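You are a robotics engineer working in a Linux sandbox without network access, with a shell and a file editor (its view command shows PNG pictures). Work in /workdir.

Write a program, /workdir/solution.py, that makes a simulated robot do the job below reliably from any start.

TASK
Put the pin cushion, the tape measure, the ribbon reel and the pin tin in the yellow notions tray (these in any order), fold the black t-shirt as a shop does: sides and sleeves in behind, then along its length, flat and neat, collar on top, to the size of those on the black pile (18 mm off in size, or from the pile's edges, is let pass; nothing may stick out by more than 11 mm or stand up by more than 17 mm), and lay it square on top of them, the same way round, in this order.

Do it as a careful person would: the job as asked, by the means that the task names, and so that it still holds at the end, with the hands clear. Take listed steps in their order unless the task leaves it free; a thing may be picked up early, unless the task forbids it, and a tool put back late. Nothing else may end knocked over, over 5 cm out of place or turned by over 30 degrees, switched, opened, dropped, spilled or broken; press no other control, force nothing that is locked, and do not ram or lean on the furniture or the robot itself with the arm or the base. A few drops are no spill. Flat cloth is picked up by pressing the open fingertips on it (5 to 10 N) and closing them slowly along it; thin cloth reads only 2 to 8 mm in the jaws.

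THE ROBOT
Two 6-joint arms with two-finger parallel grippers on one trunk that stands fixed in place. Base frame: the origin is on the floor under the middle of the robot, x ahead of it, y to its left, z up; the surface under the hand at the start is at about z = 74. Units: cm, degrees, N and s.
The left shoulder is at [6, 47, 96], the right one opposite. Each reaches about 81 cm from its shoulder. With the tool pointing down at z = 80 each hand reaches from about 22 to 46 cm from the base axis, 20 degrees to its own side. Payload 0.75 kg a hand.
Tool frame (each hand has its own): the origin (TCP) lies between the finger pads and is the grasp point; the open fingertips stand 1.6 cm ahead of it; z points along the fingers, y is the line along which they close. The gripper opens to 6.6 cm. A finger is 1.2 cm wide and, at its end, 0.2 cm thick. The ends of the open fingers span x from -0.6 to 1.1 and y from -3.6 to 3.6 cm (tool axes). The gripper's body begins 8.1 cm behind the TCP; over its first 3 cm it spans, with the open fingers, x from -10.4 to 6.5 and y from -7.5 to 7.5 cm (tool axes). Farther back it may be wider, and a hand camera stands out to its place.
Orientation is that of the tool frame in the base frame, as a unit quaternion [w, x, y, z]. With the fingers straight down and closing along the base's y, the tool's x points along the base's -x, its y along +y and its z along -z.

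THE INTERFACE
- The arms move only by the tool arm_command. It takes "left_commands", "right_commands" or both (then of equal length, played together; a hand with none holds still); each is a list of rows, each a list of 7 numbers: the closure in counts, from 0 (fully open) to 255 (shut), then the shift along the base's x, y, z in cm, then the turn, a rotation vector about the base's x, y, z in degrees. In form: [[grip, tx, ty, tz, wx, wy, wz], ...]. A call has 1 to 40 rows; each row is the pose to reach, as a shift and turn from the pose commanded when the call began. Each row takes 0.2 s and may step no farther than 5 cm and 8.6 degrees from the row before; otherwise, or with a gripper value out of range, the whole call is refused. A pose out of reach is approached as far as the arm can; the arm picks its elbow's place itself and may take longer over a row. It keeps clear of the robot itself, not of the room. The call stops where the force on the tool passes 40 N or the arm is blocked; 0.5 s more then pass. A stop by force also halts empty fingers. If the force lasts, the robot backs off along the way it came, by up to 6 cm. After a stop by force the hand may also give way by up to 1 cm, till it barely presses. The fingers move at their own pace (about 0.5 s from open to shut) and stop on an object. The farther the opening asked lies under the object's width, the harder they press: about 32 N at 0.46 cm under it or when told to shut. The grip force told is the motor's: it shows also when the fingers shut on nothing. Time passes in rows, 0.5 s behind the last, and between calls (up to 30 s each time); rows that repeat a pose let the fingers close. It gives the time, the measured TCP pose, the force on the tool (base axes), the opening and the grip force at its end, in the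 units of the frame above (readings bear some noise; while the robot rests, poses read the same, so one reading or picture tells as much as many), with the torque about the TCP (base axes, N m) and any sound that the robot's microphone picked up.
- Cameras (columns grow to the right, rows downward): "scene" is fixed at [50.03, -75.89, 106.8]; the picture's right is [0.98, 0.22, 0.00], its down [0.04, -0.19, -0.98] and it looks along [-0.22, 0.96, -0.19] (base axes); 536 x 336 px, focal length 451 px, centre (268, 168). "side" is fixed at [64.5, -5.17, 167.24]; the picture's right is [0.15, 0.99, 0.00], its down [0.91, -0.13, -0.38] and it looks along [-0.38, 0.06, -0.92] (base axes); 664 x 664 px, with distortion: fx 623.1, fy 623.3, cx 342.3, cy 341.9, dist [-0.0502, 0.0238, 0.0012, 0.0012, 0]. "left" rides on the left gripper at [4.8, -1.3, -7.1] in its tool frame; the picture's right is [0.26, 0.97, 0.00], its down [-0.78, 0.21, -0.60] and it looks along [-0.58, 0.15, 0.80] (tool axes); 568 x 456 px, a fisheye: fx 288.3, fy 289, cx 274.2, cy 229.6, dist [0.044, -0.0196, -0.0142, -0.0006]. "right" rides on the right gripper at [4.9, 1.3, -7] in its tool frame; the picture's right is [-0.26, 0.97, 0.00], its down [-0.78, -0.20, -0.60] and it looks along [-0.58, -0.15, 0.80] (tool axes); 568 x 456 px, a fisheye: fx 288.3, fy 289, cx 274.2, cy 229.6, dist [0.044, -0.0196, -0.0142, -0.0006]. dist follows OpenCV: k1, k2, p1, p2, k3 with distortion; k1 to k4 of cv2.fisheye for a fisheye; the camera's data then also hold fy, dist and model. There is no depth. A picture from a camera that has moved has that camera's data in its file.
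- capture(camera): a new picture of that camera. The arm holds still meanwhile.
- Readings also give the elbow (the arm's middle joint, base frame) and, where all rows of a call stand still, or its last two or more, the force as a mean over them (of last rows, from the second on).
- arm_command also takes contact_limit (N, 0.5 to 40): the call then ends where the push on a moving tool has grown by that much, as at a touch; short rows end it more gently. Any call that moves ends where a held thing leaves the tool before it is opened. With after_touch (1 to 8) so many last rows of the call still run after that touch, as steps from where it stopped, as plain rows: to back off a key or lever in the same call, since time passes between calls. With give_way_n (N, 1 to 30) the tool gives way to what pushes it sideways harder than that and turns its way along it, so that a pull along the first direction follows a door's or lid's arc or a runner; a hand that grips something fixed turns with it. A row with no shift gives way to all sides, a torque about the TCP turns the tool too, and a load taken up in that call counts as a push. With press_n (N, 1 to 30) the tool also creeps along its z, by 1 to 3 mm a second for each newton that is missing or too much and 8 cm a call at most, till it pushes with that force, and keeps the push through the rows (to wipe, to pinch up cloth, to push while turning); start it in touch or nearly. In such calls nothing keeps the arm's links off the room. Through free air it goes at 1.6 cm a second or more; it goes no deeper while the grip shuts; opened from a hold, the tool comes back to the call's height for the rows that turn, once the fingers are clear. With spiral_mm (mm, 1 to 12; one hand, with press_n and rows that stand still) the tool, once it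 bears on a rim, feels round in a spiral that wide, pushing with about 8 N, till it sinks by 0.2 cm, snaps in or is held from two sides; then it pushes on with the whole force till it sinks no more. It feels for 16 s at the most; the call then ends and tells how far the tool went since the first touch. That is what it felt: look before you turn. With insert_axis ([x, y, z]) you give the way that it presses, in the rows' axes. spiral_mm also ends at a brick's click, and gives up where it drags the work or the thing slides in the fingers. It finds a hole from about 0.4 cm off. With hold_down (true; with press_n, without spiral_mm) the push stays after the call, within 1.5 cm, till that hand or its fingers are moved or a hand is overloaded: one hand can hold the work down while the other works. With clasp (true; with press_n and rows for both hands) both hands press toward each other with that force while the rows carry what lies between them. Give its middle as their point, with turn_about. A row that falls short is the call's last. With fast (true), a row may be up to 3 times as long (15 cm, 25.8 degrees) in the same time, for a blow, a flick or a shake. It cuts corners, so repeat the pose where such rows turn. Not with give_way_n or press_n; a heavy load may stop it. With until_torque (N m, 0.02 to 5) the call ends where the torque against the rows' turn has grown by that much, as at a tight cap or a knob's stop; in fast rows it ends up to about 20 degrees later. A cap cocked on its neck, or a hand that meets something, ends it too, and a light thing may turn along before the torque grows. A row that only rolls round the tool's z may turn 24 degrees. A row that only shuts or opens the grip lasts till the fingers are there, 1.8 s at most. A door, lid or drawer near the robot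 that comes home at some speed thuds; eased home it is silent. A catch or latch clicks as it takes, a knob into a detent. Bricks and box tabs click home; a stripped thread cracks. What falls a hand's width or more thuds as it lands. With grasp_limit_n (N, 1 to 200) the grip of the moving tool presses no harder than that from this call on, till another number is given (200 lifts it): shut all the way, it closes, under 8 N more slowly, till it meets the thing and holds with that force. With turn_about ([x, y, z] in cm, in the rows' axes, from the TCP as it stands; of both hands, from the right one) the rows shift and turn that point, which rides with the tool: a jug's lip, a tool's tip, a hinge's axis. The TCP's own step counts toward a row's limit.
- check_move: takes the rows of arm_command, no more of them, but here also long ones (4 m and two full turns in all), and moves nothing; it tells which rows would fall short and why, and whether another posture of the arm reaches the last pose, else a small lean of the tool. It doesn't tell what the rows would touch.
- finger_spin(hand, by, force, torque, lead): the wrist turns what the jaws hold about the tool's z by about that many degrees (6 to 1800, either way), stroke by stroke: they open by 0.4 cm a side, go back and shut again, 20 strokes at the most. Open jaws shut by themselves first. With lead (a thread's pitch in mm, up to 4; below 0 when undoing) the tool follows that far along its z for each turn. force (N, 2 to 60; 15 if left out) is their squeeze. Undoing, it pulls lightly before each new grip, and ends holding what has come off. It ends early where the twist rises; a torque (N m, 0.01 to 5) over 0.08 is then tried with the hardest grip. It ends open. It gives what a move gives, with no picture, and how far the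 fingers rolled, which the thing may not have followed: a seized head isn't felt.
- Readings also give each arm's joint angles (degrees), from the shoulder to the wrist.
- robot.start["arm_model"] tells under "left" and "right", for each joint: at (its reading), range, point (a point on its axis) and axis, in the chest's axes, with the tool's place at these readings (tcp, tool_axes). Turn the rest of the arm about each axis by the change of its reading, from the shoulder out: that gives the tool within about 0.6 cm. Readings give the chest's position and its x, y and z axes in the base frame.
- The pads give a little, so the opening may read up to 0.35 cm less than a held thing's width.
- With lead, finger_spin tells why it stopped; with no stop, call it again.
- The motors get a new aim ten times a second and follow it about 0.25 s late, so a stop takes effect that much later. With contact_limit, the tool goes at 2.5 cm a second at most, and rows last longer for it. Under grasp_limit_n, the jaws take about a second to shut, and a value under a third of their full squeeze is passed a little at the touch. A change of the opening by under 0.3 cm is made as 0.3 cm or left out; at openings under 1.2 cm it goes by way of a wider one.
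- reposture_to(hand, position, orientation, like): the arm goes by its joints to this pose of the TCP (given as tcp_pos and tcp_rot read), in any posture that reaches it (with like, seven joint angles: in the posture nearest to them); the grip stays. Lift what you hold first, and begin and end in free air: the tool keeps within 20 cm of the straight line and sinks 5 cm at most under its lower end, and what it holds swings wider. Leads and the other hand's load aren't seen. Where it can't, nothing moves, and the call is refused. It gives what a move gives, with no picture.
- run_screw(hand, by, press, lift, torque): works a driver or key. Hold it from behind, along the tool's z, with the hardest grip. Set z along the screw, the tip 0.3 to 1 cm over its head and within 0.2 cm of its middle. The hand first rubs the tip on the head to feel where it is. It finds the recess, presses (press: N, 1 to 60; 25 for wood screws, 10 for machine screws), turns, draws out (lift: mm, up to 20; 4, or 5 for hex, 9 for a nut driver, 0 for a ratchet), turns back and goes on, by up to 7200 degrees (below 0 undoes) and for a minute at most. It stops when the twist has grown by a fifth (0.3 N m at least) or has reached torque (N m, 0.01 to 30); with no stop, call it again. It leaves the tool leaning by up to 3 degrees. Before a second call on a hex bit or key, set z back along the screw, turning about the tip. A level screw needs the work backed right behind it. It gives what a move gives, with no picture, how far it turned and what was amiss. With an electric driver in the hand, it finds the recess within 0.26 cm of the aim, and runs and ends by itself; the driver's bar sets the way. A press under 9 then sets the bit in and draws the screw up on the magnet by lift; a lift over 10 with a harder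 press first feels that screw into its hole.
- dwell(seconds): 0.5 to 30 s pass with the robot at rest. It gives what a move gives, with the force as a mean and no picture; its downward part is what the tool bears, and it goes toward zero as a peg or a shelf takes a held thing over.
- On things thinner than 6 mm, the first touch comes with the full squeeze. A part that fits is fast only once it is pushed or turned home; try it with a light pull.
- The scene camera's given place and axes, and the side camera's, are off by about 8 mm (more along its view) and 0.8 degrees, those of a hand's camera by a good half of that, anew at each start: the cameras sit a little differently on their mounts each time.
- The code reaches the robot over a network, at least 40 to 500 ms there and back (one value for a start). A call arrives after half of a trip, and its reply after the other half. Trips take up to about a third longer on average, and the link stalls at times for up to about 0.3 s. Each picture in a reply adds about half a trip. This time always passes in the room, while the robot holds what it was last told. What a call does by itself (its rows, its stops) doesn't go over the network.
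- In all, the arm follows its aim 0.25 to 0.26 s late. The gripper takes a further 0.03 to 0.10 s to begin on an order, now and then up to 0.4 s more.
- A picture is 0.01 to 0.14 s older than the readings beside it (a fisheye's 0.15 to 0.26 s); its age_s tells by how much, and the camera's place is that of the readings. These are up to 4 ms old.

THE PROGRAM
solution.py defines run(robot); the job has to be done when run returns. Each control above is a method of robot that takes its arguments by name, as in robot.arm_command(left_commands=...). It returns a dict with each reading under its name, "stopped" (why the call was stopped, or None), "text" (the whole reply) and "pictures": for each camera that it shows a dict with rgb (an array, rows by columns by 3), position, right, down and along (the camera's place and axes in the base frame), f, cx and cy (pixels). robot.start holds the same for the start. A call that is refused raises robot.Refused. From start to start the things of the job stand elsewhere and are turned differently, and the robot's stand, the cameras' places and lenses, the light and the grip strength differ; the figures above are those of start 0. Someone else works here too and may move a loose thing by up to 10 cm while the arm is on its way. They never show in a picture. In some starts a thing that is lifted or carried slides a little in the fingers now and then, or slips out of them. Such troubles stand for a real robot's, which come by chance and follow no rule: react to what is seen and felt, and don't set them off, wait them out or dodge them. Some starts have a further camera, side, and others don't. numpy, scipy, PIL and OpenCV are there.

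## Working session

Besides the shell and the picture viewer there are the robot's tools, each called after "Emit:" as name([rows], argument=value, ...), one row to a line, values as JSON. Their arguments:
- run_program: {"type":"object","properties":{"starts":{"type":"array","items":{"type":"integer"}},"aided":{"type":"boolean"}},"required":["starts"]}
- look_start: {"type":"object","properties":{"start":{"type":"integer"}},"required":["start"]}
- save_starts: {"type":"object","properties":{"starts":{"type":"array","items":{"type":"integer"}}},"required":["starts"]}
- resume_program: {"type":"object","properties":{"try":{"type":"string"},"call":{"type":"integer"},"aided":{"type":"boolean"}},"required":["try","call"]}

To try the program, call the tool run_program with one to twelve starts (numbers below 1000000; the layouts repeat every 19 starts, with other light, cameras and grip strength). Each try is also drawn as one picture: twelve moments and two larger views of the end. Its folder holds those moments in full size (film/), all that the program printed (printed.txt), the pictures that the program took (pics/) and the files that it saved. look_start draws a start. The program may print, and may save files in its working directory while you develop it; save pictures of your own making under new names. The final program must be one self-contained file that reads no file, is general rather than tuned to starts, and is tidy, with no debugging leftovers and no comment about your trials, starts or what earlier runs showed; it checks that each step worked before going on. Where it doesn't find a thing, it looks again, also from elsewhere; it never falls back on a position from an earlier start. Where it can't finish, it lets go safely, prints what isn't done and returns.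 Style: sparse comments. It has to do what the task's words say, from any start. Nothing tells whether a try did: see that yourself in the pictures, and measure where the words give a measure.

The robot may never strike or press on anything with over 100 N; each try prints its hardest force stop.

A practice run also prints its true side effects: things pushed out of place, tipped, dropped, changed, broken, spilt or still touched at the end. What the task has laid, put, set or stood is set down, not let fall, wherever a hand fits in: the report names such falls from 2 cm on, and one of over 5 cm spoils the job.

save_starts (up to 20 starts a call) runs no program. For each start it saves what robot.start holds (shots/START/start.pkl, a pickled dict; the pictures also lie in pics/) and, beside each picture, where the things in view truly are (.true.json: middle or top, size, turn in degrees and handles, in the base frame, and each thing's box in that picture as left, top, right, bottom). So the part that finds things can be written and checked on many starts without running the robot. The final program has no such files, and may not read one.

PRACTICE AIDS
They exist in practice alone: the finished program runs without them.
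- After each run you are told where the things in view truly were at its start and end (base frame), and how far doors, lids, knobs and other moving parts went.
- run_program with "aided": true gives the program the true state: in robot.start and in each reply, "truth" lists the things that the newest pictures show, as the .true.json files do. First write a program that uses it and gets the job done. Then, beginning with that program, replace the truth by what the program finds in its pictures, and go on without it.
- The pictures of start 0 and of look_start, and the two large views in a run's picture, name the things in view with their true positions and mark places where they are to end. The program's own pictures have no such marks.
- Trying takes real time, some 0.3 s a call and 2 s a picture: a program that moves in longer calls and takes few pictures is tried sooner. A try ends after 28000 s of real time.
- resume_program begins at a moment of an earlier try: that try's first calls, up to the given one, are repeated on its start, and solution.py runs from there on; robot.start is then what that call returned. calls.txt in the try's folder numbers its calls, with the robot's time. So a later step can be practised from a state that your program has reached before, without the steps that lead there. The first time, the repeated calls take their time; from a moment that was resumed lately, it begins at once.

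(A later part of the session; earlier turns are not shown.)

```bash
cd /workdir; cat dev/b_vision.py
```

```text
# ---------------------------------------------------------------- cameras

class Chart:
    """A grid over a part of the table, indexed [x, y]."""

    def __init__(self, x0, x1, y0, y1, cell):
        self.origin, self.cell = np.array([x0, y0], float), cell
        self.xy = np.stack(np.meshgrid(np.arange(x0, x1, cell), np.arange(y0, y1, cell), indexing="ij"), -1)
        self.x, self.y = self.xy[..., 0], self.xy[..., 1]

    @classmethod
    def around(cls, p, half, cell):
        return cls(p[0] - half, p[0] + half, p[1] - half, p[1] + half, cell)

    def disc(self, radius):
        n = int(round(radius / self.cell))
        return (np.hypot(*np.mgrid[-n:n + 1, -n:n + 1]) <= n + 0.3).astype(np.uint8)

    def grown(self, mask, by):
        change = cv2.dilate if by > 0 else cv2.erode
        return change(mask.astype(np.uint8), self.disc(abs(by))) > 0

    def area(self, mask):
        return float(mask.sum()) * self.cell ** 2

    def blobs(self, mask, least):
        """The connected parts of a mask with their holes filled, largest first."""
        labels, count = ndimage.label(mask)
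        sizes = np.bincount(labels.ravel(), minlength=count + 1)[1:] * self.cell ** 2
        return [ndimage.binary_fill_holes(labels == i + 1) for i in np.argsort(-sizes) if sizes[i] >= least]

    def box(self, mask):
        """Middle, heading of the longer side, length and width of the smallest rectangle round a mask."""
        middle, (a, b), angle = cv2.minAreaRect(self.xy[mask].astype(np.float32))
        return np.array(middle), wrap(angle + 90 * (b > a), 180), max(a, b) + self.cell, min(a, b) + self.cell

    def sample(self, image, points):
        index = (np.asarray(points, float) - self.origin) / self.cell
        return ndimage.map_coordinates(image.astype(float), np.moveaxis(index, -1, 0), order=1, mode="nearest")


class Picture:
    """A picture from a hand's fisheye camera."""

    def __init__(self, data, hand, tip, rot):
        self.hand, self.rgb = hand, np.ascontiguousarray(data["rgb"])
        self.focal, self.centre = np.array([data["f"], data["fy"]]), np.array([data["cx"], data["cy"]]) - 0.5
        self.lens = np.r_[np.asarray(data["dist"])[::-1], 1.0]
        self.read_place = np.array(data["position"], float)
        self.read_axes = np.array([data["right"], data["down"], data["along"]], float)
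        turn, shift = Posture(hand, tip, rot).response(self.read_place)
        mount = rot.as_matrix()
        self.turn, self.shift = np.hstack([turn, np.radians(mount), 0 * mount]), np.hstack([shift, 0 * mount, mount])

    def correct(self, errors):
        """errors: six joint offsets, then the turn and the shift of the camera on its mount."""
        self.place = self.read_place + self.shift @ errors
        self.axes = Rot.from_rotvec(self.turn @ errors).apply(self.read_axes)

    def prepare(self, errors, clear):
        self.correct(errors)
        self.clear, self.white = clear, np.ones(3, np.float32)
        colour, seen = self.top(Chart(32, 80, -80, 45, 1.5), TABLE)
        colour = colour[seen & (colour.min(-1) > 0.55 * colour.max(-1))]
        if len(colour):
            bright = colour.sum(1)
            self.white = np.median(colour[bright >= 0.7 * np.percentile(bright, 90)], axis=0)
        return self

    def pixels(self, points):
        p = (points - self.place) @ self.axes.T
        r = np.hypot(p[..., 0], p[..., 1]) + 1e-9
        angle = np.arctan2(r, p[..., 2])
        scale = np.where(angle < 1.25, angle * np.polyval(self.lens, angle ** 2), 9.0) / r
        return p[..., :2] * scale[..., None] * self.focal + self.centre

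    def rays(self, pixels):
        p = (pixels - self.centre) / self.focal
        angle = r = np.hypot(p[:, 0], p[:, 1]) + 1e-9
        for _ in range(12):
            angle = r / np.polyval(self.lens, angle ** 2)
        return np.c_[p * (np.sin(angle) / r)[:, None], np.cos(angle)]

    def top(self, chart, z):
        """The view from above of the plane at height z: colours relative to the table's, and what is in sight."""
        uv = self.pixels(np.dstack([chart.xy, np.full(chart.x.shape, z)])).astype(np.float32)
        colour = cv2.remap(self.rgb, uv, None, cv2.INTER_LINEAR).astype(np.float32) / self.white
        return colour, cv2.remap(self.clear, uv, None, cv2.INTER_NEAREST) > 0


def matched_rays(pictures, clear):
    """Pairs of pictures and the rays, in camera axes, of features that both show."""
    sift, features = cv2.SIFT_create(600, contrastThreshold=0.02), []
    for p in pictures:
        points, codes = sift.detectAndCompute(cv2.cvtColor(p.rgb, cv2.COLOR_RGB2GRAY), clear[p.hand])
        if len(points) > 5:
            codes = np.sqrt(codes / codes.sum(1, keepdims=True))
            features.append((pictures.index(p), p.rays(np.array([k.pt for k in points])), codes))
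    pairs, rays = [], []
    for (i, rays_i, codes_i), (j, rays_j, codes_j) in combinations(features, 2):
        if norm(pictures[i].read_place - pictures[j].read_place) > 4:
            gap = np.sqrt(np.maximum(2 - 2 * codes_i @ codes_j.T, 0))
            best = gap.argmin(1)
            first, second = np.partition(gap, 1, axis=1)[:, :2].T
            for k in np.flatnonzero((first < 0.75 * second) & (gap.argmin(0)[best] == np.arange(len(best)))):
                pairs.append((i, j))
                rays.append((rays_i[k], rays_j[best[k]]))
    return np.array(pairs, int).reshape(-1, 2), np.array(rays).reshape(-1, 2, 3)


def fit_errors(pictures, clear):
    """The errors of joints and camera mounts that make matched rays meet, and how many then do."""
    pairs, rays = matched_rays(pictures, clear)
    spread = np.tile([0.5, 0.4, 0.6, 2, 2, 2, 0.4, 0.4, 0.4, 0.3, 0.3, 0.3], 2)

    def misses(errors):
        for p in pictures:
            p.correct(errors.reshape(2, 12)[HANDS.index(p.hand)])
        places, axes = np.array([p.place for p in pictures]), np.array([p.axes for p in pictures])
        a, b = np.einsum("nki,nkij->knj", rays, axes[pairs])
        base = places[pairs[:, 0]] - places[pairs[:, 1]]
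        na, nb = np.cross(base, a), np.cross(base, b)
        return pictures[0].focal[0] * (na * b).sum(1) / np.sqrt((na * na + nb * nb).sum(1))

    def cost(errors, scale):
        miss = misses(errors) / scale
        return np.r_[0.7 * np.sign(miss) * np.sqrt(np.log1p(miss ** 2)), errors / spread]

    errors = np.zeros(24)
    for scale in (8, 4, 2, 1, 0.6):
        errors = least_squares(cost, errors, args=(scale,), max_nfev=6).x
    return dict(zip(HANDS, errors.reshape(2, 12))), int((np.abs(misses(errors)) < 1).sum())


class Eyes:
    """Takes pictures with the hands' cameras, which it first calibrates together with the arms."""

    TOUR = [((38, 52, 104), 10, -5, 10), ((46, 40, 96), -50, 15, 20), ((40, 30, 108), 20, -15, 20),
            ((45, 22, 100), 60, -10, 60), ((30, 18, 94), -20, 25, -20), ((40, 20, 93), -100, 0, 0),
            ((44, 18, 97), -60, -12, -60), ((33, 14, 112), -15, 0, 0)]

    def __init__(self, arms):
        self.arms = arms

    def shot(self, hand):
        return Picture(self.arms.robot.capture(camera=hand)["pictures"][hand], hand, *self.arms.reading(hand))

    def calibrate(self):
        pictures = []
        for lift in (0, 5):
            for (x, y, z), yaw, tilt, toward in self.TOUR:
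                self.arms.move({h: [((x, s * y, z + lift), tool(s * yaw, tilt, s * toward), OPEN)]
                                for h, s in SIDE.items()}, rest=3)
                pictures += [self.shot(h) for h in HANDS]
            self.clear = {h: self.past_fingers([p.rgb for p in pictures if p.hand == h]) for h in HANDS}
            self.errors, matches = fit_errors(pictures, self.clear)
            if matches > 250:
                break
        self.arms.offsets = {h: self.errors[h][:6] for h in HANDS}
        return [p.prepare(self.errors[p.hand], self.clear[p.hand]) for p in pictures]

    @staticmethod
    def past_fingers(images):
        """The pixels that the open fingers and the lens's rim leave free: those are dark in all pictures."""
        grey = [cv2.GaussianBlur(image.max(2), (0, 0), 1.2) for image in images]
        brightest = np.max([g / np.percentile(g, 90) for g in grey], axis=0)
        blind = cv2.dilate((brightest < 0.55).astype(np.uint8), np.ones((9, 9)))
        blind[[0, 1, -2, -1], :] = blind[:, [0, 1, -2, -1]] = 1
        return 1 - blind

    def picture(self, hand):
        return self.shot(hand).prepare(self.errors[hand], self.clear[hand])

    def look(self, poses):
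        """Brings the open hands to poses {hand: (tip, rot)} and takes a picture with each."""
        self.arms.move({h: [(p, r, OPEN)] for h, (p, r) in poses.items()}, rest=2)
        return [self.picture(h) for h in poses]

    def look_at(self, hand, xy, height, yaw):
        """A picture from a camera about that high over the table, with xy between the fingers."""
        return self.look({hand: (at(xy - 0.1 * height * along(yaw), TABLE + height - 9), tool(yaw))})[0]


def shade(colour):
    return colour.mean(-1)


def pale(colour):
    return (shade(colour) > 0.6) & (colour.min(-1) > 0.75 * colour.max(-1))


def dark(colour):
    return (shade(colour) < 0.56) & (colour.max(-1) - colour.min(-1) < 0.17)


def votes(pictures, chart, z, test):
    """For each cell, the share of the pictures that see it in which it passes the test, and their number."""
    views = [p.top(chart, z) for p in pictures]
    count = np.sum([seen for _, seen in views], axis=0)
    return np.sum([test(colour) & seen for colour, seen in views], axis=0) / np.maximum(count, 1), count


def table_edges(pictures):
    """x of the table's near edge and y of its left end."""
    chart = Chart(14, 80, -45, 56, 0.25)
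    share, count = votes(pictures, chart, TABLE, lambda colour: ~dark(colour))
    top, seen = (share > 0.6) & (count > 0), count > 0
    middle = np.abs(chart.y[0]) < 40
    rows = top[:, middle].sum(1) / np.maximum(seen[:, middle].sum(1), 1)
    off = np.flatnonzero((rows < 0.3) & (chart.x[:, 0] < 42))
    near = chart.x[off[-1] + 1, 0] if len(off) else chart.x[0, 0]
    deep = chart.x[:, 0] > near + 4
    columns = top[deep].sum(0) / np.maximum(seen[deep].sum(0), 1)
    off = np.flatnonzero((columns < 0.4) & (chart.y[0] > 30))
    return near, chart.y[0, off[0] if len(off) else -1]
```

```bash
cd /workdir; for d in runs/049_*; do echo "== $d"; grep -E "^\[ *[0-9]+\] (FLAT|STRIP|TAKE|ONPILE|SLIP|FAILED|END|table)" $d/log.txt | cut -c1-110 | awk '{print}' | head -30; grep -E "^\[ *[0-9]+\] #[0-9]+ t=" $d/log.txt | tail -1 | cut -c1-40; done
```

```text
== runs/049_start2015
[  67] table 23.25 45.75 pile [43.85, -57.2, 0.0] tray [[65.64, 16.51], -3.81]
[1322] FLAT
[1955] STRIP [52.65, -0.07] 2.6 49.39 20.16 {'left': -24.7, 'right': -24.26} [[9.8, 10.0, 10.1, 10.0, 10.2, 10
[3210] TAKE missed [6.56, 6.6]
[3257] TAKE missed [0.61, 0.39]
[3324] TAKE missed [6.6, 6.59]
[3371] TAKE missed [0.65, 0.37]
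[3394] SLIP the folded shirt could not be taken up
[4931] SLIP the shirt's lowest point could not be pinched
[5486] SLIP the shirt's lowest point could not be pinched
[6114] SLIP the shirt's lowest point could not be pinched
[6796] SLIP the shirt's lowest point could not be pinched
[7268] SLIP the shirt's lowest point could not be pinched
[7771] SLIP the shirt's lowest point could not be pinched
[8262] SLIP the shirt's lowest point could not be pinched
[8461] FAILED folding the shirt and laying it on the pile Traceback (most recent call last):
[8569] END
[8579] #500 t=891.1 l 2 to [34.0, 32.0, 
== runs/049_start2016
[  66] table 23.5 45.75 pile [41.62, -56.22, 7.59] tray [[59.34, 21.05], -32.01]
[3126] FLAT
[3763] STRIP [51.39, 0.33] 2.22 48.68 19.78 {'left': -24.19, 'right': -24.18} [[9.2, 9.4, 9.8, 10.0, 10.1, 10.
[4782] TAKE -12 [[-8.42, 6.07], [-8.42, -5.95]] [0.73, 0.73]
[5404] ONPILE [-0.89, -0.18] -1.07 [23.11, 20.78] 0.93 [-2.4, -0.31]
[6335] END
[6346] #393 t=787.4 l 2 to [34.0, 32.0, 
== runs/049_start2018
[  65] table 29.0 45.0 pile [56.73, -58.78, -10.89] tray [[63.2, 8.1], 0.0]
[3393] FLAT
[4050] STRIP [54.55, 0.21] 5.38 48.79 18.74 {'left': -24.3, 'right': -24.04} [[9.2, 9.3, 9.4, 9.4, 9.2, 9.3, 9
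[5246] TAKE -9 [[-8.26, 5.79], [-8.26, -5.62]] [0.75, 0.63]
[6274] ONPILE [-0.45, 0.25] -1.62 [21.24, 20.71] 0.68 [-2.99, -0.18]
[7578] END
[7590] #448 t=922.8 l 2 to [34.0, 32.0, 
== runs/049_start2020
[  73] table 24.0 45.75 pile [40.05, -46.98, 3.69] tray [[65.81, 28.42], 31.76]
[1498] FLAT
[2322] STRIP [51.9, -0.07] -0.09 48.91 19.47 {'left': -24.16, 'right': -24.14} [[9.5, 9.7, 9.7, 9.7, 9.7, 9.7,
[3510] TAKE -15 [[-7.96, 6.44], [-7.96, -6.2]] [0.44, 0.76]
[4362] ONPILE [-0.44, -0.38] 1.32 [22.48, 20.63] 1.02 [-2.5, -1.98]
[5101] END
[5113] #326 t=702.1 l 2 to [34.0, 32.0, 
== runs/049_start2022
[  74] table 29.0 43.75 pile [60.24, -61.28, -18.44] tray [[63.5, 12.12], 4.67]
[6315] SLIP the shirt's lowest point could not be pinched
[7290] SLIP the shirt slipped from the fingers
[7902] SLIP the shirt slipped from the fingers
[7970] FAILED folding the shirt and laying it on the pile Traceback (most recent call last):
[8094] END
[8107] #424 t=878.0 l 2 to [34.0, 32.0, 
== runs/049_start2024
[  70] table 28.75 44.0 pile [57.24, -62.14, 15.71] tray [[67.01, 18.75], -34.38]
[1874] FLAT
[2711] STRIP [55.0, 0.73] -0.28 48.66 20.13 {'left': -24.04, 'right': -24.26} [[10.2, 10.2, 10.2, 10.2, 9.8, 9
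[3706] TAKE -12 [[-7.97, 6.32], [-7.97, -5.99]] [0.77, 0.7]
[4524] ONPILE [-0.22, -0.52] 1.93 [22.25, 19.94] 0.73 [-2.0, -0.27]
[5803] END
[5818] #405 t=843.1 l 2 to [34.0, 32.0, 
== runs/049_start2025
[  72] table 28.75 43.75 pile [51.29, -67.42, -3.58] tray [[64.33, 17.85], 15.95]
[3009] FLAT
[3716] STRIP [54.42, 0.54] 3.82 48.69 19.24 {'left': -24.21, 'right': -23.95} [[8.8, 9.4, 9.6, 9.6, 9.8, 9.8, 
[4798] TAKE -12 [[-8.1, 5.88], [-8.1, -5.23]] [0.8, 0.74]
[5458] ONPILE [-0.3, -0.61] 2.46 [21.81, 20.08] 0.96 [-2.37, -0.74]
[6204] END
[6219] #363 t=807.8 l 2 to [34.0, 32.0, 
== runs/049_start2026
[  73] table 23.75 45.75 pile [48.61, -67.0, 29.74] tray [[58.19, 25.38], -26.57]
[7002] FLAT
[7400] STRIP [52.01, 0.11] 0.87 48.93 20.32 {'left': -24.4, 'right': -24.04} [[10.1, 10.2, 10.3, 10.3, 10.4, 1
[8243] TAKE -12 [[-8.12, 6.15], [-8.12, -6.46]] [0.77, 0.62]
[8724] ONPILE [-0.75, -0.18] -1.31 [22.87, 20.79] 0.73 [-3.33, 1.01]
[9344] END
[9353] #548 t=1245.5 l 2 to [34.0, 32.0,
== runs/049_start2028
[  74] table 28.75 44.5 pile [61.38, -73.87, 21.8] tray [[66.27, 20.35], -7.27]
[4431] SLIP the shirt slipped from the fingers
[5273] FLAT
[5819] STRIP [55.2, 0.04] 2.95 49.93 20.06 {'left': -24.77, 'right': -24.67} [[9.6, 10.1, 10.3, 10.2, 10.1, 10
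[7416] FAILED folding the shirt and laying it on the pile Traceback (most recent call last):
[7499] FAILED putting the pile back Traceback (most recent call last):
[7620] END
[7635] FAILED finding the things, and all that follows Traceback (most recent call last):
[7635] #438 t=1186.8 l 2 to [34.0, 32.0,
== runs/049_start2029
[  70] table 29.5 45.75 pile [60.18, -56.42, -11.31] tray [[63.04, 16.14], 22.75]
[1450] SLIP the shirt slipped from the fingers
[2556] FLAT
[3322] STRIP [55.31, 0.25] 0.66 48.98 19.59 {'left': -24.38, 'right': -23.95} [[9.2, 9.5, 9.9, 9.9, 10.0, 9.7,
[4370] TAKE -12 [[-8.26, 6.12], [-8.26, -5.58]] [0.48, 0.72]
[5089] ONPILE [3.41, 0.12] -1.26 [14.21, 21.43] 2.78 0
[5092] SLIP the shirt does not lie neatly on the pile
[6985] SLIP the shirt's lowest point could not be pinched
[7637] SLIP the shirt's lowest point could not be pinched
[8388] SLIP the shirt's lowest point could not be pinched
[8569] FAILED folding the shirt and laying it on the pile Traceback (most recent call last):
[8685] END
[8698] #429 t=935.9 l 2 to [34.0, 32.0, 
== runs/049_start2030
[  66] table 34.0 45.75 pile [62.75, -55.55, -25.46] tray [[69.49, 16.81], 32.47]
[1502] SLIP the shirt's lowest point could not be pinched
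[4362] FLAT
[4966] STRIP [59.82, 0.21] 0.87 49.63 18.7 {'left': -24.37, 'right': -24.59} [[8.3, 8.9, 9.3, 9.3, 9.4, 9.5, 9
[6017] TAKE -30 [[-8.1, 5.22], [-8.1, -5.71]] [0.65, 0.59]
[6959] ONPILE [-0.16, 0.68] 3.74 [22.8, 20.89] 0.69 [-2.56, -1.01]
[8250] END
[8263] #479 t=1038.7 l 2 to [34.0, 32.0,
== runs/049_start2031
[  71] table 30.25 44.75 pile [62.85, -62.0, 0.0] tray [[66.58, 8.75], -67.17]
[6755] FLAT
[7251] STRIP [55.79, 0.2] 0.81 48.97 19.53 {'left': -24.09, 'right': -24.0} [[9.2, 9.5, 9.6, 9.7, 9.7, 9.8, 10
[8081] TAKE missed [0.4, 0.5]
[8161] TAKE missed [0.42, 0.63]
[8259] TAKE -24 [[-7.73, 3.95], [-7.73, -4.48]] [0.5, 0.63]
[8759] ONPILE [0.07, -0.23] 6.88 [23.48, 21.49] 2.17 [-0.39, -0.79]
[9143] END
[9154] #529 t=1156.7 l 2 to [34.0, 32.0,
```

```bash
cd /workdir; grep -E "PILE|PUSH|FAILED|NOTOK|TEXT|BUNDLE" runs/049_start2028/log.txt | cut -c1-330 | tail -60
```

```text
[1129] #112 t=207.9 l 6 to [32.6, 24.7, 74.4] tilt 0 err [0.3, -0.1, 0.4] F [0, 0, 0] w 4.49 {'grasp_limit_n': 200} stopped in row 2 (left hand): the force on the tool passed its limit at 40 N (the readings are from after the stop); the commanded pose is now the measured one NOTOK
[1129] #112 t=207.9 r 6 to [52.7, -4.2, 74.5] tilt 24 err [0.2, 0.3, 0.6] F [1, 4, 3] w 3.42 {'grasp_limit_n': 200} stopped in row 2 (left hand): the force on the tool passed its limit at 40 N (the readings are from after the stop); the commanded pose is now the measured one NOTOK
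[1129] TEXT ['stops so far: 1, the hardest at 40 N', 'stopped in row 2 (left hand): the force on the tool passed its limit at 40 N (the readings are from after the stop); the commanded pose is now the measured one']
[6095] BUNDLE [51.81, 0.32] 4.46 24.5 20.82 10.63
[6454] BUNDLE [43.9, 6.61] -18.27 25.16 21.12 10.75
[6620] BUNDLE [67.24, 0.36] 1.06 26.07 20.73 10.62
[6634] PILE [59.66, -71.44, 21.8] [22.7, 20.01] [0, 0] [[60.9, -70.5, 23.0], [60.6, -71.3, 25.0], [60.0, -70.7, 24.0]]
[6649] PUSH [0.0, -6.9, 14.0, 4.5] expect [63.75, -69.64, -2.31]
[6692] PILE [63.39, -69.95, 5.3] [22.7, 20.02] [51.24, -64.68, 74.74, -2.31, 6.6] [[64.3, -68.9, 9.0], [64.3, -69.4, 9.0], [63.9, -69.3, 7.0]]
[6708] PUSH [3.0, -6.9, 0.0, 4.5] expect [63.14, -74.42, -11.8]
[6752] PILE [63.5, -73.58, -17.12] [22.69, 20.03] [72.48, -64.34, 75.19, 258.2, 0.8] [[64.0, -74.0, -14.0], [63.9, -74.5, -14.0], [64.0, -73.2, -16.0]]
[6769] PUSH [1.0, -4.6, 14.0, 4.5] expect [64.44, -69.2, -34.91]
[6818] PILE [65.08, -70.07, -33.77] [22.69, 20.04] [54.09, -76.03, 74.66, 55.09, 1.45] [[65.4, -70.0, -29.0], [65.3, -70.0, -30.0], [65.6, -69.8, -32.0]]
[6834] PUSH [3.0, 4.6, -14.0, 6.0] expect [61.58, -74.89, -10.05]
[6883] PILE [63.63, -74.35, -13.14] [22.69, 20.06] [59.11, -62.8, 74.69, 259.95, 1.23] [[64.2, -74.7, -12.0], [64.1, -74.8, -12.0], [64.2, -74.0, -11.0]]
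[6897] PUSH [1.0, -4.6, 14.0, 4.5] expect [64.26, -69.91, -30.94]
[6939] PILE [65.06, -71.33, -29.58] [22.69, 20.07] [54.28, -77.51, 74.57, 59.06, 1.16] [[65.4, -71.0, -25.0], [65.3, -70.9, -26.0], [65.5, -71.1, -27.0]]
[6954] PUSH [3.0, 4.6, -14.0, 3.0] expect [63.23, -73.7, -17.72]
[6995] PILE [64.39, -73.2, -21.77] [22.68, 20.08] [62.43, -61.28, 74.95, 252.28, 1.34] [[64.8, -72.9, -19.0], [64.8, -73.0, -20.0], [64.9, -72.9, -20.0]]
[7010] PUSH [1.0, -2.3, 14.0, 3.0] expect [65.01, -70.26, -29.95]
[7049] PILE [65.15, -71.35, -28.22] [22.68, 20.1] [57.11, -79.39, 74.72, 61.07, 1.22] [[65.5, -71.2, -24.0], [65.5, -71.1, -25.0], [65.6, -71.1, -26.0]]
[7066] PUSH [3.0, 4.6, -14.0, 3.0] expect [63.37, -73.77, -16.35]
[7106] PILE [64.61, -73.16, -20.71] [22.67, 20.11] [62.21, -61.26, 74.71, 252.17, 1.43] [[65.0, -72.9, -18.0], [65.0, -73.0, -19.0], [65.1, -72.9, -19.0]]
[7122] PUSH [3.0, 0.0, -14.0, 3.0] expect [63.0, -75.69, -16.21]
[7159] PILE [64.14, -74.88, -21.23] [22.67, 20.12] [66.5, -64.02, 74.85, 252.66, 1.12] [[64.6, -74.7, -19.0], [64.5, -74.7, -19.0], [64.6, -74.6, -19.0]]
[7173] PUSH [1.0, -4.6, 14.0, 2.0] expect [64.53, -72.92, -29.15]
[7210] PILE [64.59, -73.96, -26.48] [22.67, 20.14] [54.79, -80.94, 74.89, 61.84, 1.42] [[64.9, -73.8, -22.0], [64.9, -73.7, -23.0], [65.1, -73.7, -24.0]]
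[7224] PUSH [1.0, -4.6, 14.0, 2.0] expect [65.16, -72.04, -34.4]
[7261] PILE [65.11, -73.02, -31.39] [22.67, 20.15] [54.75, -79.14, 74.68, 56.59, 1.97] [[65.4, -72.5, -27.0], [65.4, -72.4, -28.0], [65.6, -72.8, -29.0]]
[7276] PUSH [3.0, 4.6, -14.0, 3.0] expect [63.21, -75.34, -19.51]
[7312] PILE [64.52, -74.69, -24.75] [22.67, 20.16] [62.84, -62.68, 74.69, 249.01, 1.26] [[64.9, -74.2, -22.0], [64.8, -74.3, -22.0], [65.0, -74.4, -22.0]]
[7325] PUSH [3.0, 2.3, -14.0, 2.0] expect [63.35, -76.31, -19.29]
[7360] PILE [64.22, -75.47, -23.4] [22.66, 20.17] [65.12, -64.31, 74.8, 249.34, 1.29] [[64.6, -75.1, -21.0], [64.6, -75.2, -21.0], [64.7, -75.2, -21.0]]
[7375] PUSH [1.0, -4.6, 14.0, 1.0] expect [64.42, -74.49, -27.36]
[7410] PILE [64.32, -75.39, -23.78] [22.66, 20.18] [55.13, -82.91, 75.32, 63.63, 1.52] [[64.6, -75.1, -21.0], [64.6, -75.2, -21.0], [64.8, -75.0, -22.0]]
[7416] FAILED folding the shirt and laying it on the pile Traceback (most recent call last):
[7422] PILE [64.31, -75.36, -23.85] [22.66, 20.19] [55.13, -82.91, 75.32, 63.63, 1.52] [[64.6, -75.1, -21.0], [64.6, -75.2, -21.0], [64.8, -75.0, -22.0]]
[7423] PUSH [3.0, 6.9, -14.0, 4.0] expect [62.47, -78.89, -3.08]
[7444] PILE [63.65, -78.09, -8.13] [22.65, 20.19] [56.24, -67.01, 74.65, 266.92, 1.97] [[64.0, -78.0, -6.0], [64.0, -78.1, -6.0], [64.2, -77.7, -6.0]]
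[7460] PUSH [1.0, 6.9, 0.0, 6.3] expect [63.24, -71.85, 15.81]
[7479] #388 t=1102.9 r 14 to [68.5, -93.2, 74.9] tilt 63 err [-0.0, -0.0, 8.0] F [-3, 2, 3] w 0.49   NOTOK
[7479] TEXT ['right hand out of reach, approached as far as the arm can: row 12 (row 12: joint 2 at its end (1 is at the shoulder); short by 1.0 cm and 1.0 degrees)', 'stops so far: 1, the hardest at 40 N']
[7480] #389 t=1104.0 r 4 to [68.1, -95.7, 91.0] tilt 79 err [0.4, 2.5, -8.1] F [-1, 2, 2] w 0.49   NOTOK
[7480] TEXT ['right hand out of reach, approached as far as the arm can: row 1 (row 1: joint 2 at its end (1 is at the shoulder); short by 2.4 cm and 1.0 degrees)', 'stops so far: 1, the hardest at 40 N']
[7483] #390 t=1105.5 r 11 to [58.2, -73.7, 111.0] tilt 28 err [5.4, -14.8, -34.5] F [-3, 2, 2] w 3.19  stopped in row 4 (right hand): the arm was blocked (hand on something outside); the commanded pose is now the measured one NOTOK
[7483] TEXT ['stops so far: 2, the hardest at 40 N', 'stopped in row 4 (right hand): the arm was blocked (hand on something outside); the commanded pose is now the measured one']
[7499] FAILED putting the pile back Traceback (most recent call last):
[7635] FAILED finding the things, and all that follows Traceback (most recent call last):
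```

```bash
cd /workdir; cat tmp/seq.py; cat tmp/ld.py; cat tmp/h.py; cat tmp/top.py; cat tmp/sc.py; cat tmp/pu.py
```

```text
"""seq.py RUN... : one row per run: the surveys that follow STEP or precede STRIP"""
exec(open('tmp/ld.py').read())
import glob,re
box=[float(v) for v in os.environ.get('B','17 82 -38 42').split()]
ch=Chart(*box,(box[1]-box[0])/float(os.environ.get('H',170))); rows=[]
C=int(os.environ.get('C',10))
for d in sum([sorted(glob.glob('runs/'+a+'*')) for a in sys.argv[1:]],[]):
    P=pics(d); L=open(d+'/log.txt').read().split('\n'); ks=[]; on=False
    for i,l in enumerate(L):
        if l.endswith('STEP'): on=True
        if l.endswith('FLAT'): on=False
        m=re.search(r'#(\d+) pic right',l)
        if on and m and 'pic left' in L[i-1]: ks.append(int(m[1]))
    ims=[]
    for k1 in ks[1:][:int(os.environ.get('N',99))]:
        kk=[k1-1,k1]; views=[P[k].top(ch,TABLE+.3) for k in kk]
        w=[s*1.0/(1+np.linalg.norm(ch.xy-P[k].place[:2],axis=-1))**6*(1+1e4*~dark(c)) for k,(c,s) in zip(kk,views)]
        im=show(np.where((w[0]>w[1])[...,None],views[0][0],views[1][0])*1.6,views[0][1]|views[-1][1],.8)
        t=P[k1].truth.get('black t-shirt')
        if t and 'own_corners' in t:
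            for i,q in enumerate(t['own_corners']+[t['neck']]): cv2.putText(im,'0123N'[i],tuple((px(ch,q)+[-4,4]).tolist()),0,.42,(0,160,0) if i in (0,3) else (255,0,200),1)
        cv2.putText(im,'%s:%d'%(d[14:],k1),(4,12),0,.42,(255,0,0)); ims.append(im)
    rows+=ims+([0*ims[0]]*(-len(ims)%C) if os.environ.get('R') and ims else [])
cv2.imwrite('tmp/a.png',tile(rows,C))
import sys,glob,pickle,time,os
exec(open('solution.py').read())
log=print; _keep=lambda *a:0
sys.path.insert(0,'dev')
from cam import tile,gam
def recs(f):
    out=[]
    with open(f,'rb') as fh:
        while True:
            try: out.append(pickle.load(fh))
            except EOFError: return out
def pics(d):
    """{call: Picture} of a run, calibrated; .truth attached"""
    e,cl=recs(d+'/calib.pkl')[-1]; cl={h:cv2.imdecode(np.frombuffer(c,np.uint8),0) for h,c in cl.items()}
    fs=[f for f in sorted(glob.glob(d+'/pics/*.png')) if '/000' not in f and ('left' in f or 'right' in f)]
    out={}; R=recs(d+'/shots.pkl')
    for f,(n,h,data,reading,truth) in zip(fs[len(fs)-len(R):],R):
        data['rgb']=cv2.imread(f)[:,:,::-1]; p=Picture(data,h,*reading).prepare(e[h],cl[h]); p.truth={t['name']:t for t in truth or []}; p.file=f; out[n]=p
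    return out
def show(colour,seen=None,g=.6):
    im=(np.clip(colour*.8,0,1)**g*255).astype(np.uint8)
    if seen is not None: im[~seen]=(40,0,60)
    return np.ascontiguousarray(im[::-1,::-1,::-1])
def px(ch,p):
    i=(np.asarray(p)[...,:2]-ch.origin)/ch.cell
    return np.round(np.stack([ch.x.shape[1]-1-i[...,1],ch.x.shape[0]-1-i[...,0]],-1)).astype(int)
def grid(im,ch,step=10):
    for x in range(-100,100,step):
        for y in range(-100,100,step): cv2.drawMarker(im,tuple(px(ch,(x,y)).tolist()),(0,0,255),cv2.MARKER_CROSS,3)
        cv2.putText(im,str(x),(0,int(px(ch,(x,0))[1])),0,.35,(0,0,255)); cv2.putText(im,str(x),(int(px(ch,(0,x))[0])-6,9),0,.35,(0,0,255))
    return im
"""h.py run[:call|:all|:a-b]... : merged hand-camera top views of surveys (left+right picture pairs)"""
exec(open('tmp/ld.py').read())
ims=[]
box=[float(v) for v in os.environ.get('B','17 77 -32 32').split()]
ch=Chart(*box,(box[1]-box[0])/float(os.environ.get('H',420)))
for a in sys.argv[1:]:
    d,_,n=a.partition(':'); P=pics('runs/'+d)
    pairs=[k for k in sorted(P) if k>30 and P[k].hand=='right' and k-1 in P and P[k-1].hand=='left' and P[k].place[2]>TABLE+30]
    if n=='all': pairs=pairs[1:]
    elif '-' in n: pairs=[k for k in pairs if int(n.split('-')[0])<=k<=int(n.split('-')[1])]
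    else: pairs=[k for k in pairs if k<=int(n or 9999)][-1:]
    for k1 in pairs:
        ks=[k1-1,k1]
        views=[P[k].top(ch,TABLE+.3) for k in ks]
        w=[s*1.0/(1+np.linalg.norm(ch.xy-P[k].place[:2],axis=-1))**6*(1+1e4*~dark(c)) for k,(c,s) in zip(ks,views)]
        c=np.where((w[0]>w[1])[...,None],views[0][0],views[1][0])
        im=show(c*1.6,views[0][1]|views[-1][1],.8)
        if ch.x.shape[0]>280: grid(im,ch)
        t=P[k1].truth.get('black t-shirt')
        if t and 'own_corners' in t:
            for i,q in enumerate(t['own_corners']+[t['neck']]): cv2.putText(im,'0123N'[i],tuple((px(ch,q)+[-4,4]).tolist()),0,.42,(0,160,0) if i in (0,3) else (255,0,200),1)
        cv2.putText(im,'%s:%d'%(d[9:],k1),(20,22),0,.45,(255,0,0)); ims.append(im)
cv2.imwrite('tmp/a.png',tile(ims,int(os.environ.get('C',3))))
"""top.py RUN... : right-hand picture before each ONPILE, rectified in the top slab's frame, with truth; below it the scene view"""
import sys,pickle,glob,json,re,numpy as np
exec("".join(open("dev/"+f).read() for f in ["a_motion.py","b_vision.py"]))
from PIL import Image
def recs(f):
    out=[]
    with open(f,'rb') as fh:
        while True:
            try: out.append(pickle.load(fh))
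            except EOFError: return out
def nums(d,cam): return sorted(glob.glob(d+'/pics/*_%s.png'%cam),key=lambda f:int(f.split('/')[-1].split('_')[0]))
tiles=[]
for d in sum([sorted(glob.glob('runs/'+a+'*')) for a in sys.argv[1:]],[]):
    shots=recs(d+'/shots.pkl'); e,cl=recs(d+'/calib.pkl')[-1]
    L=open(d+'/log.txt').read().split('\n')
    sh=[s for s in shots if s[1]=='right']; F=dict((s[0],(s,f)) for s,f in zip(sh[::-1],nums(d,'right')[::-1]))
    for i,l in enumerate(L):
        if 'ONPILE' not in l: continue
        n=int(re.search(r'#(\d+) pic right',[x for x in L[:i] if 'pic right' in x][-1])[1]); s,f=F[n]
        t=s[4] or []; sl=sorted([x for x in t if 'folded' in x['name']],key=lambda x:x['centre'][2]); sh_=[x for x in t if x['name']=='black t-shirt']
        if not sl or sl[-1]['centre'][2]<78.5:
            for s2 in shots[::-1]:
                sl=[x for x in s2[4] or [] if 'folded' in x['name'] and x['centre'][2]>78.5]
                if sl and s2[0]<n: break
        if sl: yaw=sl[-1]['yaw']+90; c=np.array(sl[-1]['centre'][:2])
        else:
            v=eval(re.search(r'TOP (\[.*?\])',[x for x in L[:i] if ' TOP ' in x][-1])[1]); c,yaw=np.array(v[:2]),v[2]
        p=Picture({**s[2],'rgb':np.array(Image.open(f).convert('RGB'))},s[1],*s[3]); p.correct(e[s[1]]); S=14
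        g=np.stack(np.meshgrid(np.arange(16,-16,-1/S),np.arange(15,-15,-1/S),indexing='ij'),-1)
        uv=p.pixels(np.dstack([c+turned(g,yaw),np.full(g.shape[:2],81.3)])).astype(np.float32)
        im=cv2.remap(p.rgb,uv,None,cv2.INTER_CUBIC).astype(float); m=np.median(im[100:-100,80:-80]); im=np.clip(110*(im/m)**1.2,0,255).astype(np.uint8).copy()
        px=lambda q:(int((15-q[1])*S),int((16-q[0])*S))
        cv2.rectangle(im,px((11.6,10.2)),px((-11.6,-10.2)),(0,255,0),1); cv2.rectangle(im,px((13.4,12)),px((-13.4,-12)),(255,0,0),1)
        loc=lambda q:turned(np.array(q[:2])-c,-yaw); top=0
        if sh_:
            h=sh_[0]; top=h['top_z']
            for q in h['corners']: cv2.circle(im,px(loc(q)),3,(255,255,0),-1)
            for q in h['own_corners']: cv2.circle(im,px(loc(q)),3,(0,255,255),-1)
            cv2.circle(im,px(loc(h['neck'])),3,(255,0,255),-1)
            print(d[9:],s[0],'corners',[loc(q).round(1).tolist() for q in h['corners']],'hem',[loc(q).round(1).tolist() for q in h['own_corners'][:2]],'neck',loc(h['neck']).round(1),'mean',loc(h['centre']).round(1),'top',top)
        cv2.putText(im,'%s top %.1f'%(d[5:],top),(3,14),0,0.5,(0,0,255),1)
        k=int(f.split('/')[-1].split('_')[0]); sc=[x for x in nums(d,'scene') if int(x.split('/')[-1].split('_')[0])>k]
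        low=np.zeros((280,im.shape[1],3),np.uint8)
        if sc:
            j=json.load(open(sc[0][:-4]+'.json')); j=j.get('camera',j); q=np.array([j['right'],j['down'],j['along']])@(np.r_[c,80]-j['position']); u,v=j['f']*q[:2]/q[2]+[j['cx'],j['cy']]; w=17*j['f']/q[2]
            low=np.array(Image.open(sc[0]).convert('RGB').crop((u-w,v-w*2/3,u+w,v+w*2/3)).resize(low.shape[1::-1],Image.BICUBIC)); low=(255*(low/255.)**0.6).astype(np.uint8)
        tiles.append(np.vstack([im,low]))
n=min(int(__import__('os').environ.get('C',4)),len(tiles)); tiles+=[0*tiles[0]]*(-len(tiles)%n)
Image.fromarray(np.vstack([np.hstack(tiles[i:i+n]) for i in range(0,len(tiles),n)])).save('tmp/a.png')
import glob,re,sys,numpy as np
for d in sorted(glob.glob('runs/%s*'%sys.argv[1])):
    L=open(d+'/log.txt').read().split('\n'); R=[]; TK=[]
    for l in L:
        m=re.search(r'#(\d+) t=(\S+) ([lr]) (\d+) to (\[.*?\]) tilt (\d+) err (\[.*?\]) F (\[.*?\]) w (\S+) (.*)',l)
        if m: R.append((int(m[1]),m[3],eval(m[5]),int(m[6]),eval(m[7]),eval(m[8]),float(m[9]),m[10]))
        if 'TAKE' in l: TK.append(len(R))
    for k in TK:
      for h in 'lr':
        r=[x for x in R[:k] if x[1]==h]; S=[]
        for a,b in zip(r,r[1:]):
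            if 'grasp_limit_n\': 200' in b[7] and a[2][2]<74.8 and a[0]>70 and b[6]>.07:
                dist=np.hypot(a[2][0]-6,a[2][1]-47*(1 if h=='l' else -1)); S.append((a[5][2]-7)*dist/700)
        a,b=[(a,b) for a,b in zip(r,r[1:]) if 'grasp_limit_n\': 200' in b[7]][-1]
        print(d[9:],h,'level %.2f'%np.median(S[-7:]),'down',a[5],'err',a[4],'shut',b[5],b[6],'STOP' if 'limit at' in b[7] else '')
import glob,re,sys,numpy as np
for d in sorted(glob.glob('runs/%s*'%sys.argv[1])):
    L=open(d+'/log.txt').read().split('\n'); out=[]
    for i,l in enumerate(L):
        if ' PUSH ' in l:
            R=[]
            for k in L[i+1:i+8]:
                m=re.search(r'#(\d+) t=(\S+) ([lr]) (\d+) to (\[.*?\]) tilt (\d+) err (\[.*?\]) F (\[.*?\]) w (\S+) (.*)',k)
                if m: R.append((int(m[1]),m[3],eval(m[5]),int(m[6]),eval(m[7]),eval(m[8]),float(m[9]),m[10]))
                if 'pic' in k: break
            j=max([n for n,r in enumerate(R) if r[2][2]<76],default=None)
            lo=[r for r in R if r[2][2]<76]
            if not lo: out.append('?'); continue
            a=lo[0]; b=lo[1] if len(lo)>1 else a
            dist=np.hypot(a[2][0]-6,a[2][1]-47*(1 if a[1]=='l' else -1))
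            out.append('%s%2.0f:%.1f/%d>%d,%d%s'%(a[1],dist,a[2][2]+a[4][2]-74,a[5][2],np.hypot(*b[5][:2]),b[5][2],'!' if 'limit' in a[7]+b[7] else ''))
    print(d[5:],' '.join(out))
```

```bash
cd /workdir; grep -E "STEP|LOWEST|SPAN|hem\?|diagonal\?|flat\?|FLAT|SLIP|pic side" runs/049_start2022/log.txt | cut -c1-300
```

```text
[ 289] STEP
[ 299] #100 pic side {'own_corners': [[49.5, -27.4, 74.2], [56.0, -32.5, 74.4], [55.8, -38.2, 74.1], [52.0, -20.5, 74.1]], 'neck': [67.1, -32.4, 74.9], 'lies_open': 0.18, 'top_z': 82.8}
[ 299] hem? []
[ 299] diagonal? {'left': [50.0, -19.6], 'right': [57.2, -41.8]} 13.08 1.43
[ 370] STEP
[ 553] LOWEST left [37.7, -14.8]
[ 559] #109 pic side {'own_corners': [[39.4, -15.1, 75.5], [34.1, -15.3, 75.2], [33.8, -46.3, 74.1], [34.3, -25.8, 77.7]], 'neck': [34.7, -44.1, 90.1], 'lies_open': 0.2, 'top_z': 95.0}
[ 651] SPAN 34.17
[ 810] LOWEST right [39.2, 8.6]
[ 819] #116 pic side {'own_corners': [[34.5, 50.0, 83.0], [34.0, 45.8, 88.4], [43.1, 13.0, 75.8], [51.1, 14.6, 74.8]], 'neck': [34.9, 15.2, 74.6], 'lies_open': 0.27, 'top_z': 91.6}
[ 981] SPAN 39.95
[1129] LOWEST left [41.6, -5.2]
[1137] #122 pic side {'own_corners': [[45.5, -17.8, 74.1], [46.5, -11.2, 74.2], [41.7, -45.4, 74.5], [38.0, -49.4, 79.6]], 'neck': [34.6, -47.3, 79.2], 'lies_open': 0.34, 'top_z': 92.3}
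[1214] SPAN 44.12
[1327] STEP
[1339] #131 pic side {'own_corners': [[48.0, 17.2, 74.2], [36.7, 26.1, 74.2], [62.4, -3.0, 74.6], [41.8, -21.7, 74.7]], 'neck': [40.6, -21.1, 74.2], 'lies_open': 0.58, 'top_z': 78.2}
[1339] flat? [53.7, 6.49, 22.07] [2.3, 5.3, 7.35] 0.0
[1339] hem? []
[1339] diagonal? {'left': [30.5, 23.6], 'right': [31.1, -24.1]} 32.07 -2.65
[1592] STEP
[1608] #140 pic side {'own_corners': [[36.4, 23.5, 74.2], [35.6, 24.1, 76.2], [31.8, -12.0, 77.5], [56.8, 17.0, 74.1]], 'neck': [53.9, -7.5, 74.2], 'lies_open': 0.7, 'top_z': 78.1}
[1608] flat? [61.83, 1.97, -22.92] [1.2, 4.64, 7.81] 43.92
[1608] hem? []
[1608] diagonal? {'left': [29.3, 29.0], 'right': [30.5, -14.5]} 34.81 10.89
[1676] STEP
[1878] LOWEST right [32.9, 7.4]
[1891] #149 pic side {'own_corners': [[36.4, 23.7, 74.6], [39.5, 12.2, 74.2], [31.8, 6.0, 74.4], [30.6, 46.5, 88.4]], 'neck': [40.6, 29.4, 75.3], 'lies_open': 0.34, 'top_z': 92.4}
[2045] SPAN 41.27
[2295] LOWEST left [42.8, 0.8]
[2314] #154 pic side {'own_corners': [[42.2, 1.4, 74.2], [38.2, -18.9, 74.2], [32.7, -45.6, 90.6], [37.9, -2.5, 75.3]], 'neck': [45.4, -30.0, 75.5], 'lies_open': 0.36, 'top_z': 91.7}
[2479] SPAN 49.9
[2706] STEP
[2718] #163 pic side {'own_corners': [[31.9, 27.7, 74.2], [52.0, 6.5, 74.3], [30.0, -27.1, 75.1], [32.0, 21.8, 75.3]], 'neck': [42.5, -3.5, 75.2], 'lies_open': 0.33, 'top_z': 78.2}
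[2718] hem? []
[2718] diagonal? {'left': [32.9, 27.8], 'right': [29.9, -27.7]} 20.99 6.39
[2955] STEP
[2975] #172 pic side {'own_corners': [[61.3, 19.9, 74.3], [28.7, 14.3, 75.4], [26.2, -24.0, 70.8], [54.5, -13.0, 75.2]], 'neck': [47.8, -10.6, 74.2], 'lies_open': 0.74, 'top_z': 77.0}
[2975] flat? [66.51, -0.38, 3.45] [1.79, 8.75, 12.96] 0.0
[2975] hem? [[1.83, [63.8, 0.8], 5.62, 18.39], [1.83, [63.8, 0.8], 5.62, 18.39]]
[3224] STEP
[3248] #182 pic side {'own_corners': [[26.9, 18.9, 70.1], [54.6, 15.9, 74.2], [54.8, -12.9, 74.1], [35.1, -15.7, 77.3]], 'neck': [42.4, -24.7, 74.4], 'lies_open': 0.69, 'top_z': 77.6}
[3248] flat? [57.33, -0.26, 16.25] [1.84, 5.78, 7.5] 0.0
[3248] hem? []
[3287] STEP
[3375] LOWEST left [47.0, -1.9]
[3382] #190 pic side {'own_corners': [[38.2, -8.9, 76.0], [44.9, -3.0, 74.3], [34.4, -22.5, 75.7], [37.9, -28.3, 79.5]], 'neck': [35.3, -43.5, 84.2], 'lies_open': 0.34, 'top_z': 92.6}
[3468] SPAN 47.96
[3635] STEP
[3659] #200 pic side {'own_corners': [[48.7, 16.7, 74.3], [41.5, 22.5, 74.2], [50.3, -5.1, 74.1], [42.5, -16.5, 74.1]], 'neck': [39.6, -20.4, 76.2], 'lies_open': 0.53, 'top_z': 78.8}
[3659] flat? [54.44, 2.85, 10.03] [1.08, 9.32, 14.95] 0.0
[3659] hem? []
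[3659] diagonal? {'left': [32.0, 25.4], 'right': [33.5, -25.3]} 22.06 10.0
[3909] STEP
[3924] #209 pic side {'own_corners': [[41.7, 14.4, 75.0], [43.0, 18.4, 74.2], [42.5, 0.6, 75.1], [47.3, -22.8, 74.6]], 'neck': [35.5, -21.2, 76.6], 'lies_open': 0.51, 'top_z': 79.0}
[3924] flat? [54.14, -6.14, -14.88] [2.56, 8.61, 17.35] 0.0
[3924] hem? []
[3924] diagonal? {'left': [30.5, 16.7], 'right': [31.1, -28.9]} 27.79 14.34
[3977] STEP
[4125] LOWEST left [35.9, -13.3]
[4135] #217 pic side {'own_corners': [[38.8, -38.0, 78.1], [40.5, -36.7, 75.2], [39.3, -13.8, 76.6], [39.2, -32.9, 74.1]], 'neck': [40.2, -17.2, 75.4], 'lies_open': 0.25, 'top_z': 91.9}
[4330] SPAN 35.72
[4510] LOWEST right [42.8, 1.7]
[4519] #223 pic side {'own_corners': [[39.1, 6.2, 74.2], [48.0, 14.4, 74.2], [42.6, 47.4, 84.6], [33.3, 26.0, 74.2]], 'neck': [36.3, 46.3, 84.0], 'lies_open': 0.32, 'top_z': 91.8}
[4607] SPAN 47.61
[4759] STEP
[4770] #232 pic side {'own_corners': [[35.7, -23.1, 74.4], [43.5, -14.0, 74.8], [40.7, 25.0, 75.4], [53.0, 3.3, 74.4]], 'neck': [36.2, 22.1, 74.5], 'lies_open': 0.39, 'top_z': 78.3}
[4770] hem? []
[4770] diagonal? {'left': [32.9, 26.6], 'right': [32.0, -25.6]} 20.82 1.86
[4992] STEP
[5012] #242 pic side {'own_corners': [[35.9, -24.5, 74.5], [57.4, -24.4, 74.2], [55.6, 2.9, 74.1], [31.1, 8.4, 77.3]], 'neck': [54.7, 15.1, 74.2], 'lies_open': 0.7, 'top_z': 78.2}
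[5012] flat? [65.19, 1.25, 15.14] [1.88, 13.14, 16.06] 21.51
[5012] hem? [[0.71, [47.0, -25.15], -89.48, 16.5], [0.57, [47.45, -24.7], -86.91, 16.67]]
[5034] STEP
[5045] #256 pic side {'own_corners': [[35.9, -24.5, 74.5], [57.4, -24.4, 74.2], [55.6, 2.9, 74.1], [31.1, 8.4, 77.3]], 'neck': [54.7, 15.1, 74.2], 'lies_open': 0.7, 'top_z': 78.2}
[5045] flat? [65.17, 1.25, 15.2] [1.85, 13.11, 16.06] 22.41
[5073] STEP
[5176] LOWEST left [49.1, -1.6]
[5183] #265 pic side {'own_corners': [[36.7, -45.1, 88.9], [30.9, -31.5, 74.2], [41.1, -8.0, 74.1], [33.4, -18.5, 74.5]], 'neck': [45.9, -6.5, 75.8], 'lies_open': 0.35, 'top_z': 92.7}
[5252] SPAN 48.56
[5362] STEP
[5373] #274 pic side {'own_corners': [[33.5, -22.8, 74.3], [50.6, -11.4, 74.2], [49.4, 22.1, 74.1], [42.0, 2.4, 74.1]], 'neck': [33.3, 21.6, 74.5], 'lies_open': 0.5, 'top_z': 78.4}
[5373] hem? []
[5373] diagonal? {'left': [31.4, 26.6], 'right': [30.2, -25.6]} 26.91 -8.68
[5601] STEP
[5621] #286 pic side {'own_corners': [[51.7, -12.8, 74.2], [31.6, -14.4, 74.4], [46.3, 19.2, 75.9], [47.2, 22.8, 74.2]], 'neck': [35.4, 24.7, 76.0], 'lies_open': 0.62, 'top_z': 78.2}
[5621] flat? [57.12, 8.69, 14.93] [1.5, 2.91, 3.74] 0.0
[5621] hem? []
[5621] diagonal? {'left': [30.8, 30.2], 'right': [30.5, -15.7]} 28.17 -18.87
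[5691] STEP
[5824] LOWEST right [38.9, 21.2]
[5834] #295 pic side {'own_corners': [[38.1, 45.5, 76.5], [40.3, 27.1, 78.0], [28.5, 17.0, 70.0], [37.1, 30.8, 76.5]], 'neck': [37.8, 32.6, 75.4], 'lies_open': 0.25, 'top_z': 91.7}
[6003] LOWEST right [38.9, 21.2]
[6013] #302 pic side {'own_corners': [[38.1, 45.6, 76.4], [40.2, 27.1, 78.0], [28.5, 17.0, 70.0], [37.1, 30.8, 76.5]], 'neck': [37.8, 32.6, 75.4], 'lies_open': 0.25, 'top_z': 91.6}
[6182] LOWEST right [38.9, 21.2]
[6191] #309 pic side {'own_corners': [[38.0, 45.6, 76.4], [40.2, 27.1, 78.0], [28.5, 16.9, 70.0], [37.1, 30.8, 76.5]], 'neck': [37.8, 32.6, 75.4], 'lies_open': 0.25, 'top_z': 91.5}
[6315] SLIP the shirt's lowest point could not be pinched
[6315] STEP
[6442] LOWEST right [32.9, 20.0]
[6452] #318 pic side {'own_corners': [[38.1, 42.3, 76.7], [34.4, 24.8, 79.3], [28.5, 17.4, 70.2], [37.8, 29.8, 76.6]], 'neck': [40.9, 30.4, 74.4], 'lies_open': 0.22, 'top_z': 91.7}
[6621] SPAN 29.57
[6757] LOWEST left [40.1, -1.6]
[6765] #327 pic side {'own_corners': [[37.5, -1.7, 75.8], [42.3, -14.9, 76.2], [28.4, -46.6, 83.5], [49.8, -15.6, 75.0]], 'neck': [36.1, -36.1, 74.2], 'lies_open': 0.32, 'top_z': 89.5}
[6848] SPAN 47.25
[6972] STEP
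[6986] #336 pic side {'own_corners': [[30.1, 24.1, 75.9], [40.6, 10.6, 74.9], [28.1, -26.4, 73.7], [60.4, 5.0, 74.5]], 'neck': [44.9, -17.8, 74.2], 'lies_open': 0.58, 'top_z': 78.0}
[6986] flat? [55.98, -11.3, -30.91] [1.25, 7.09, 11.6] 31.23
[6986] hem? []
[6986] diagonal? {'left': [31.7, 25.7], 'right': [29.3, -26.8]} 29.78 5.42
[7145] STEP
[7159] #347 pic side {'own_corners': [[63.6, 19.4, 74.4], [63.4, -15.1, 75.2], [31.2, -22.8, 75.2], [31.3, 25.1, 75.9]], 'neck': [39.0, 0.0, 75.9], 'lies_open': 0.71, 'top_z': 78.8}
[7159] flat? [65.3, 6.99, 13.51] [1.33, 7.4, 16.87] 0.0
[7159] hem? [[0.1, [64.25, 1.4], -0.5, 17.1], [0.1, [64.25, 1.4], -0.5, 17.1]]
[7290] SLIP the shirt slipped from the fingers
[7290] STEP
[7363] LOWEST right [49.1, -2.8]
[7368] #356 pic side {'own_corners': [[34.1, 45.7, 89.0], [35.9, 18.8, 75.0], [48.3, -2.4, 74.5], [39.9, 10.9, 75.2]], 'neck': [39.9, 1.9, 76.4], 'lies_open': 0.34, 'top_z': 90.3}
[7418] SPAN 52.48
[7507] STEP
[7519] #365 pic side {'own_corners': [[33.1, 28.5, 74.9], [46.4, 1.9, 74.3], [31.7, -27.5, 75.9], [64.9, 9.3, 74.6]], 'neck': [52.2, -15.8, 74.2], 'lies_open': 0.59, 'top_z': 78.1}
[7519] flat? [55.24, -15.31, -41.46] [1.04, 13.81, 17.33] 20.79
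[7519] hem? []
[7519] diagonal? {'left': [33.2, 28.4], 'right': [31.7, -28.3]} 32.62 9.12
[7726] STEP
[7743] #374 pic side {'own_corners': [[62.0, 17.9, 74.2], [59.1, -16.7, 75.1], [31.3, -23.0, 75.8], [31.0, 26.6, 75.4]], 'neck': [36.2, 0.4, 74.6], 'lies_open': 0.71, 'top_z': 76.8}
[7743] flat? [62.78, 1.62, -0.02] [1.15, 4.64, 7.02] 0.0
[7743] hem? [[0.14, [61.1, -0.25], -5.96, 17.34], [0.14, [61.1, -0.25], -5.96, 17.34]]
[7902] SLIP the shirt slipped from the fingers
[8102] #421 pic side {'own_corners': [[26.8, 16.2, 69.1], [27.8, -17.7, 68.4], [63.4, -20.2, 76.1], [57.7, 1.3, 78.6]], 'neck': [68.8, -1.7, 74.2], 'lies_open': 0.68, 'top_z': 79.1}
```

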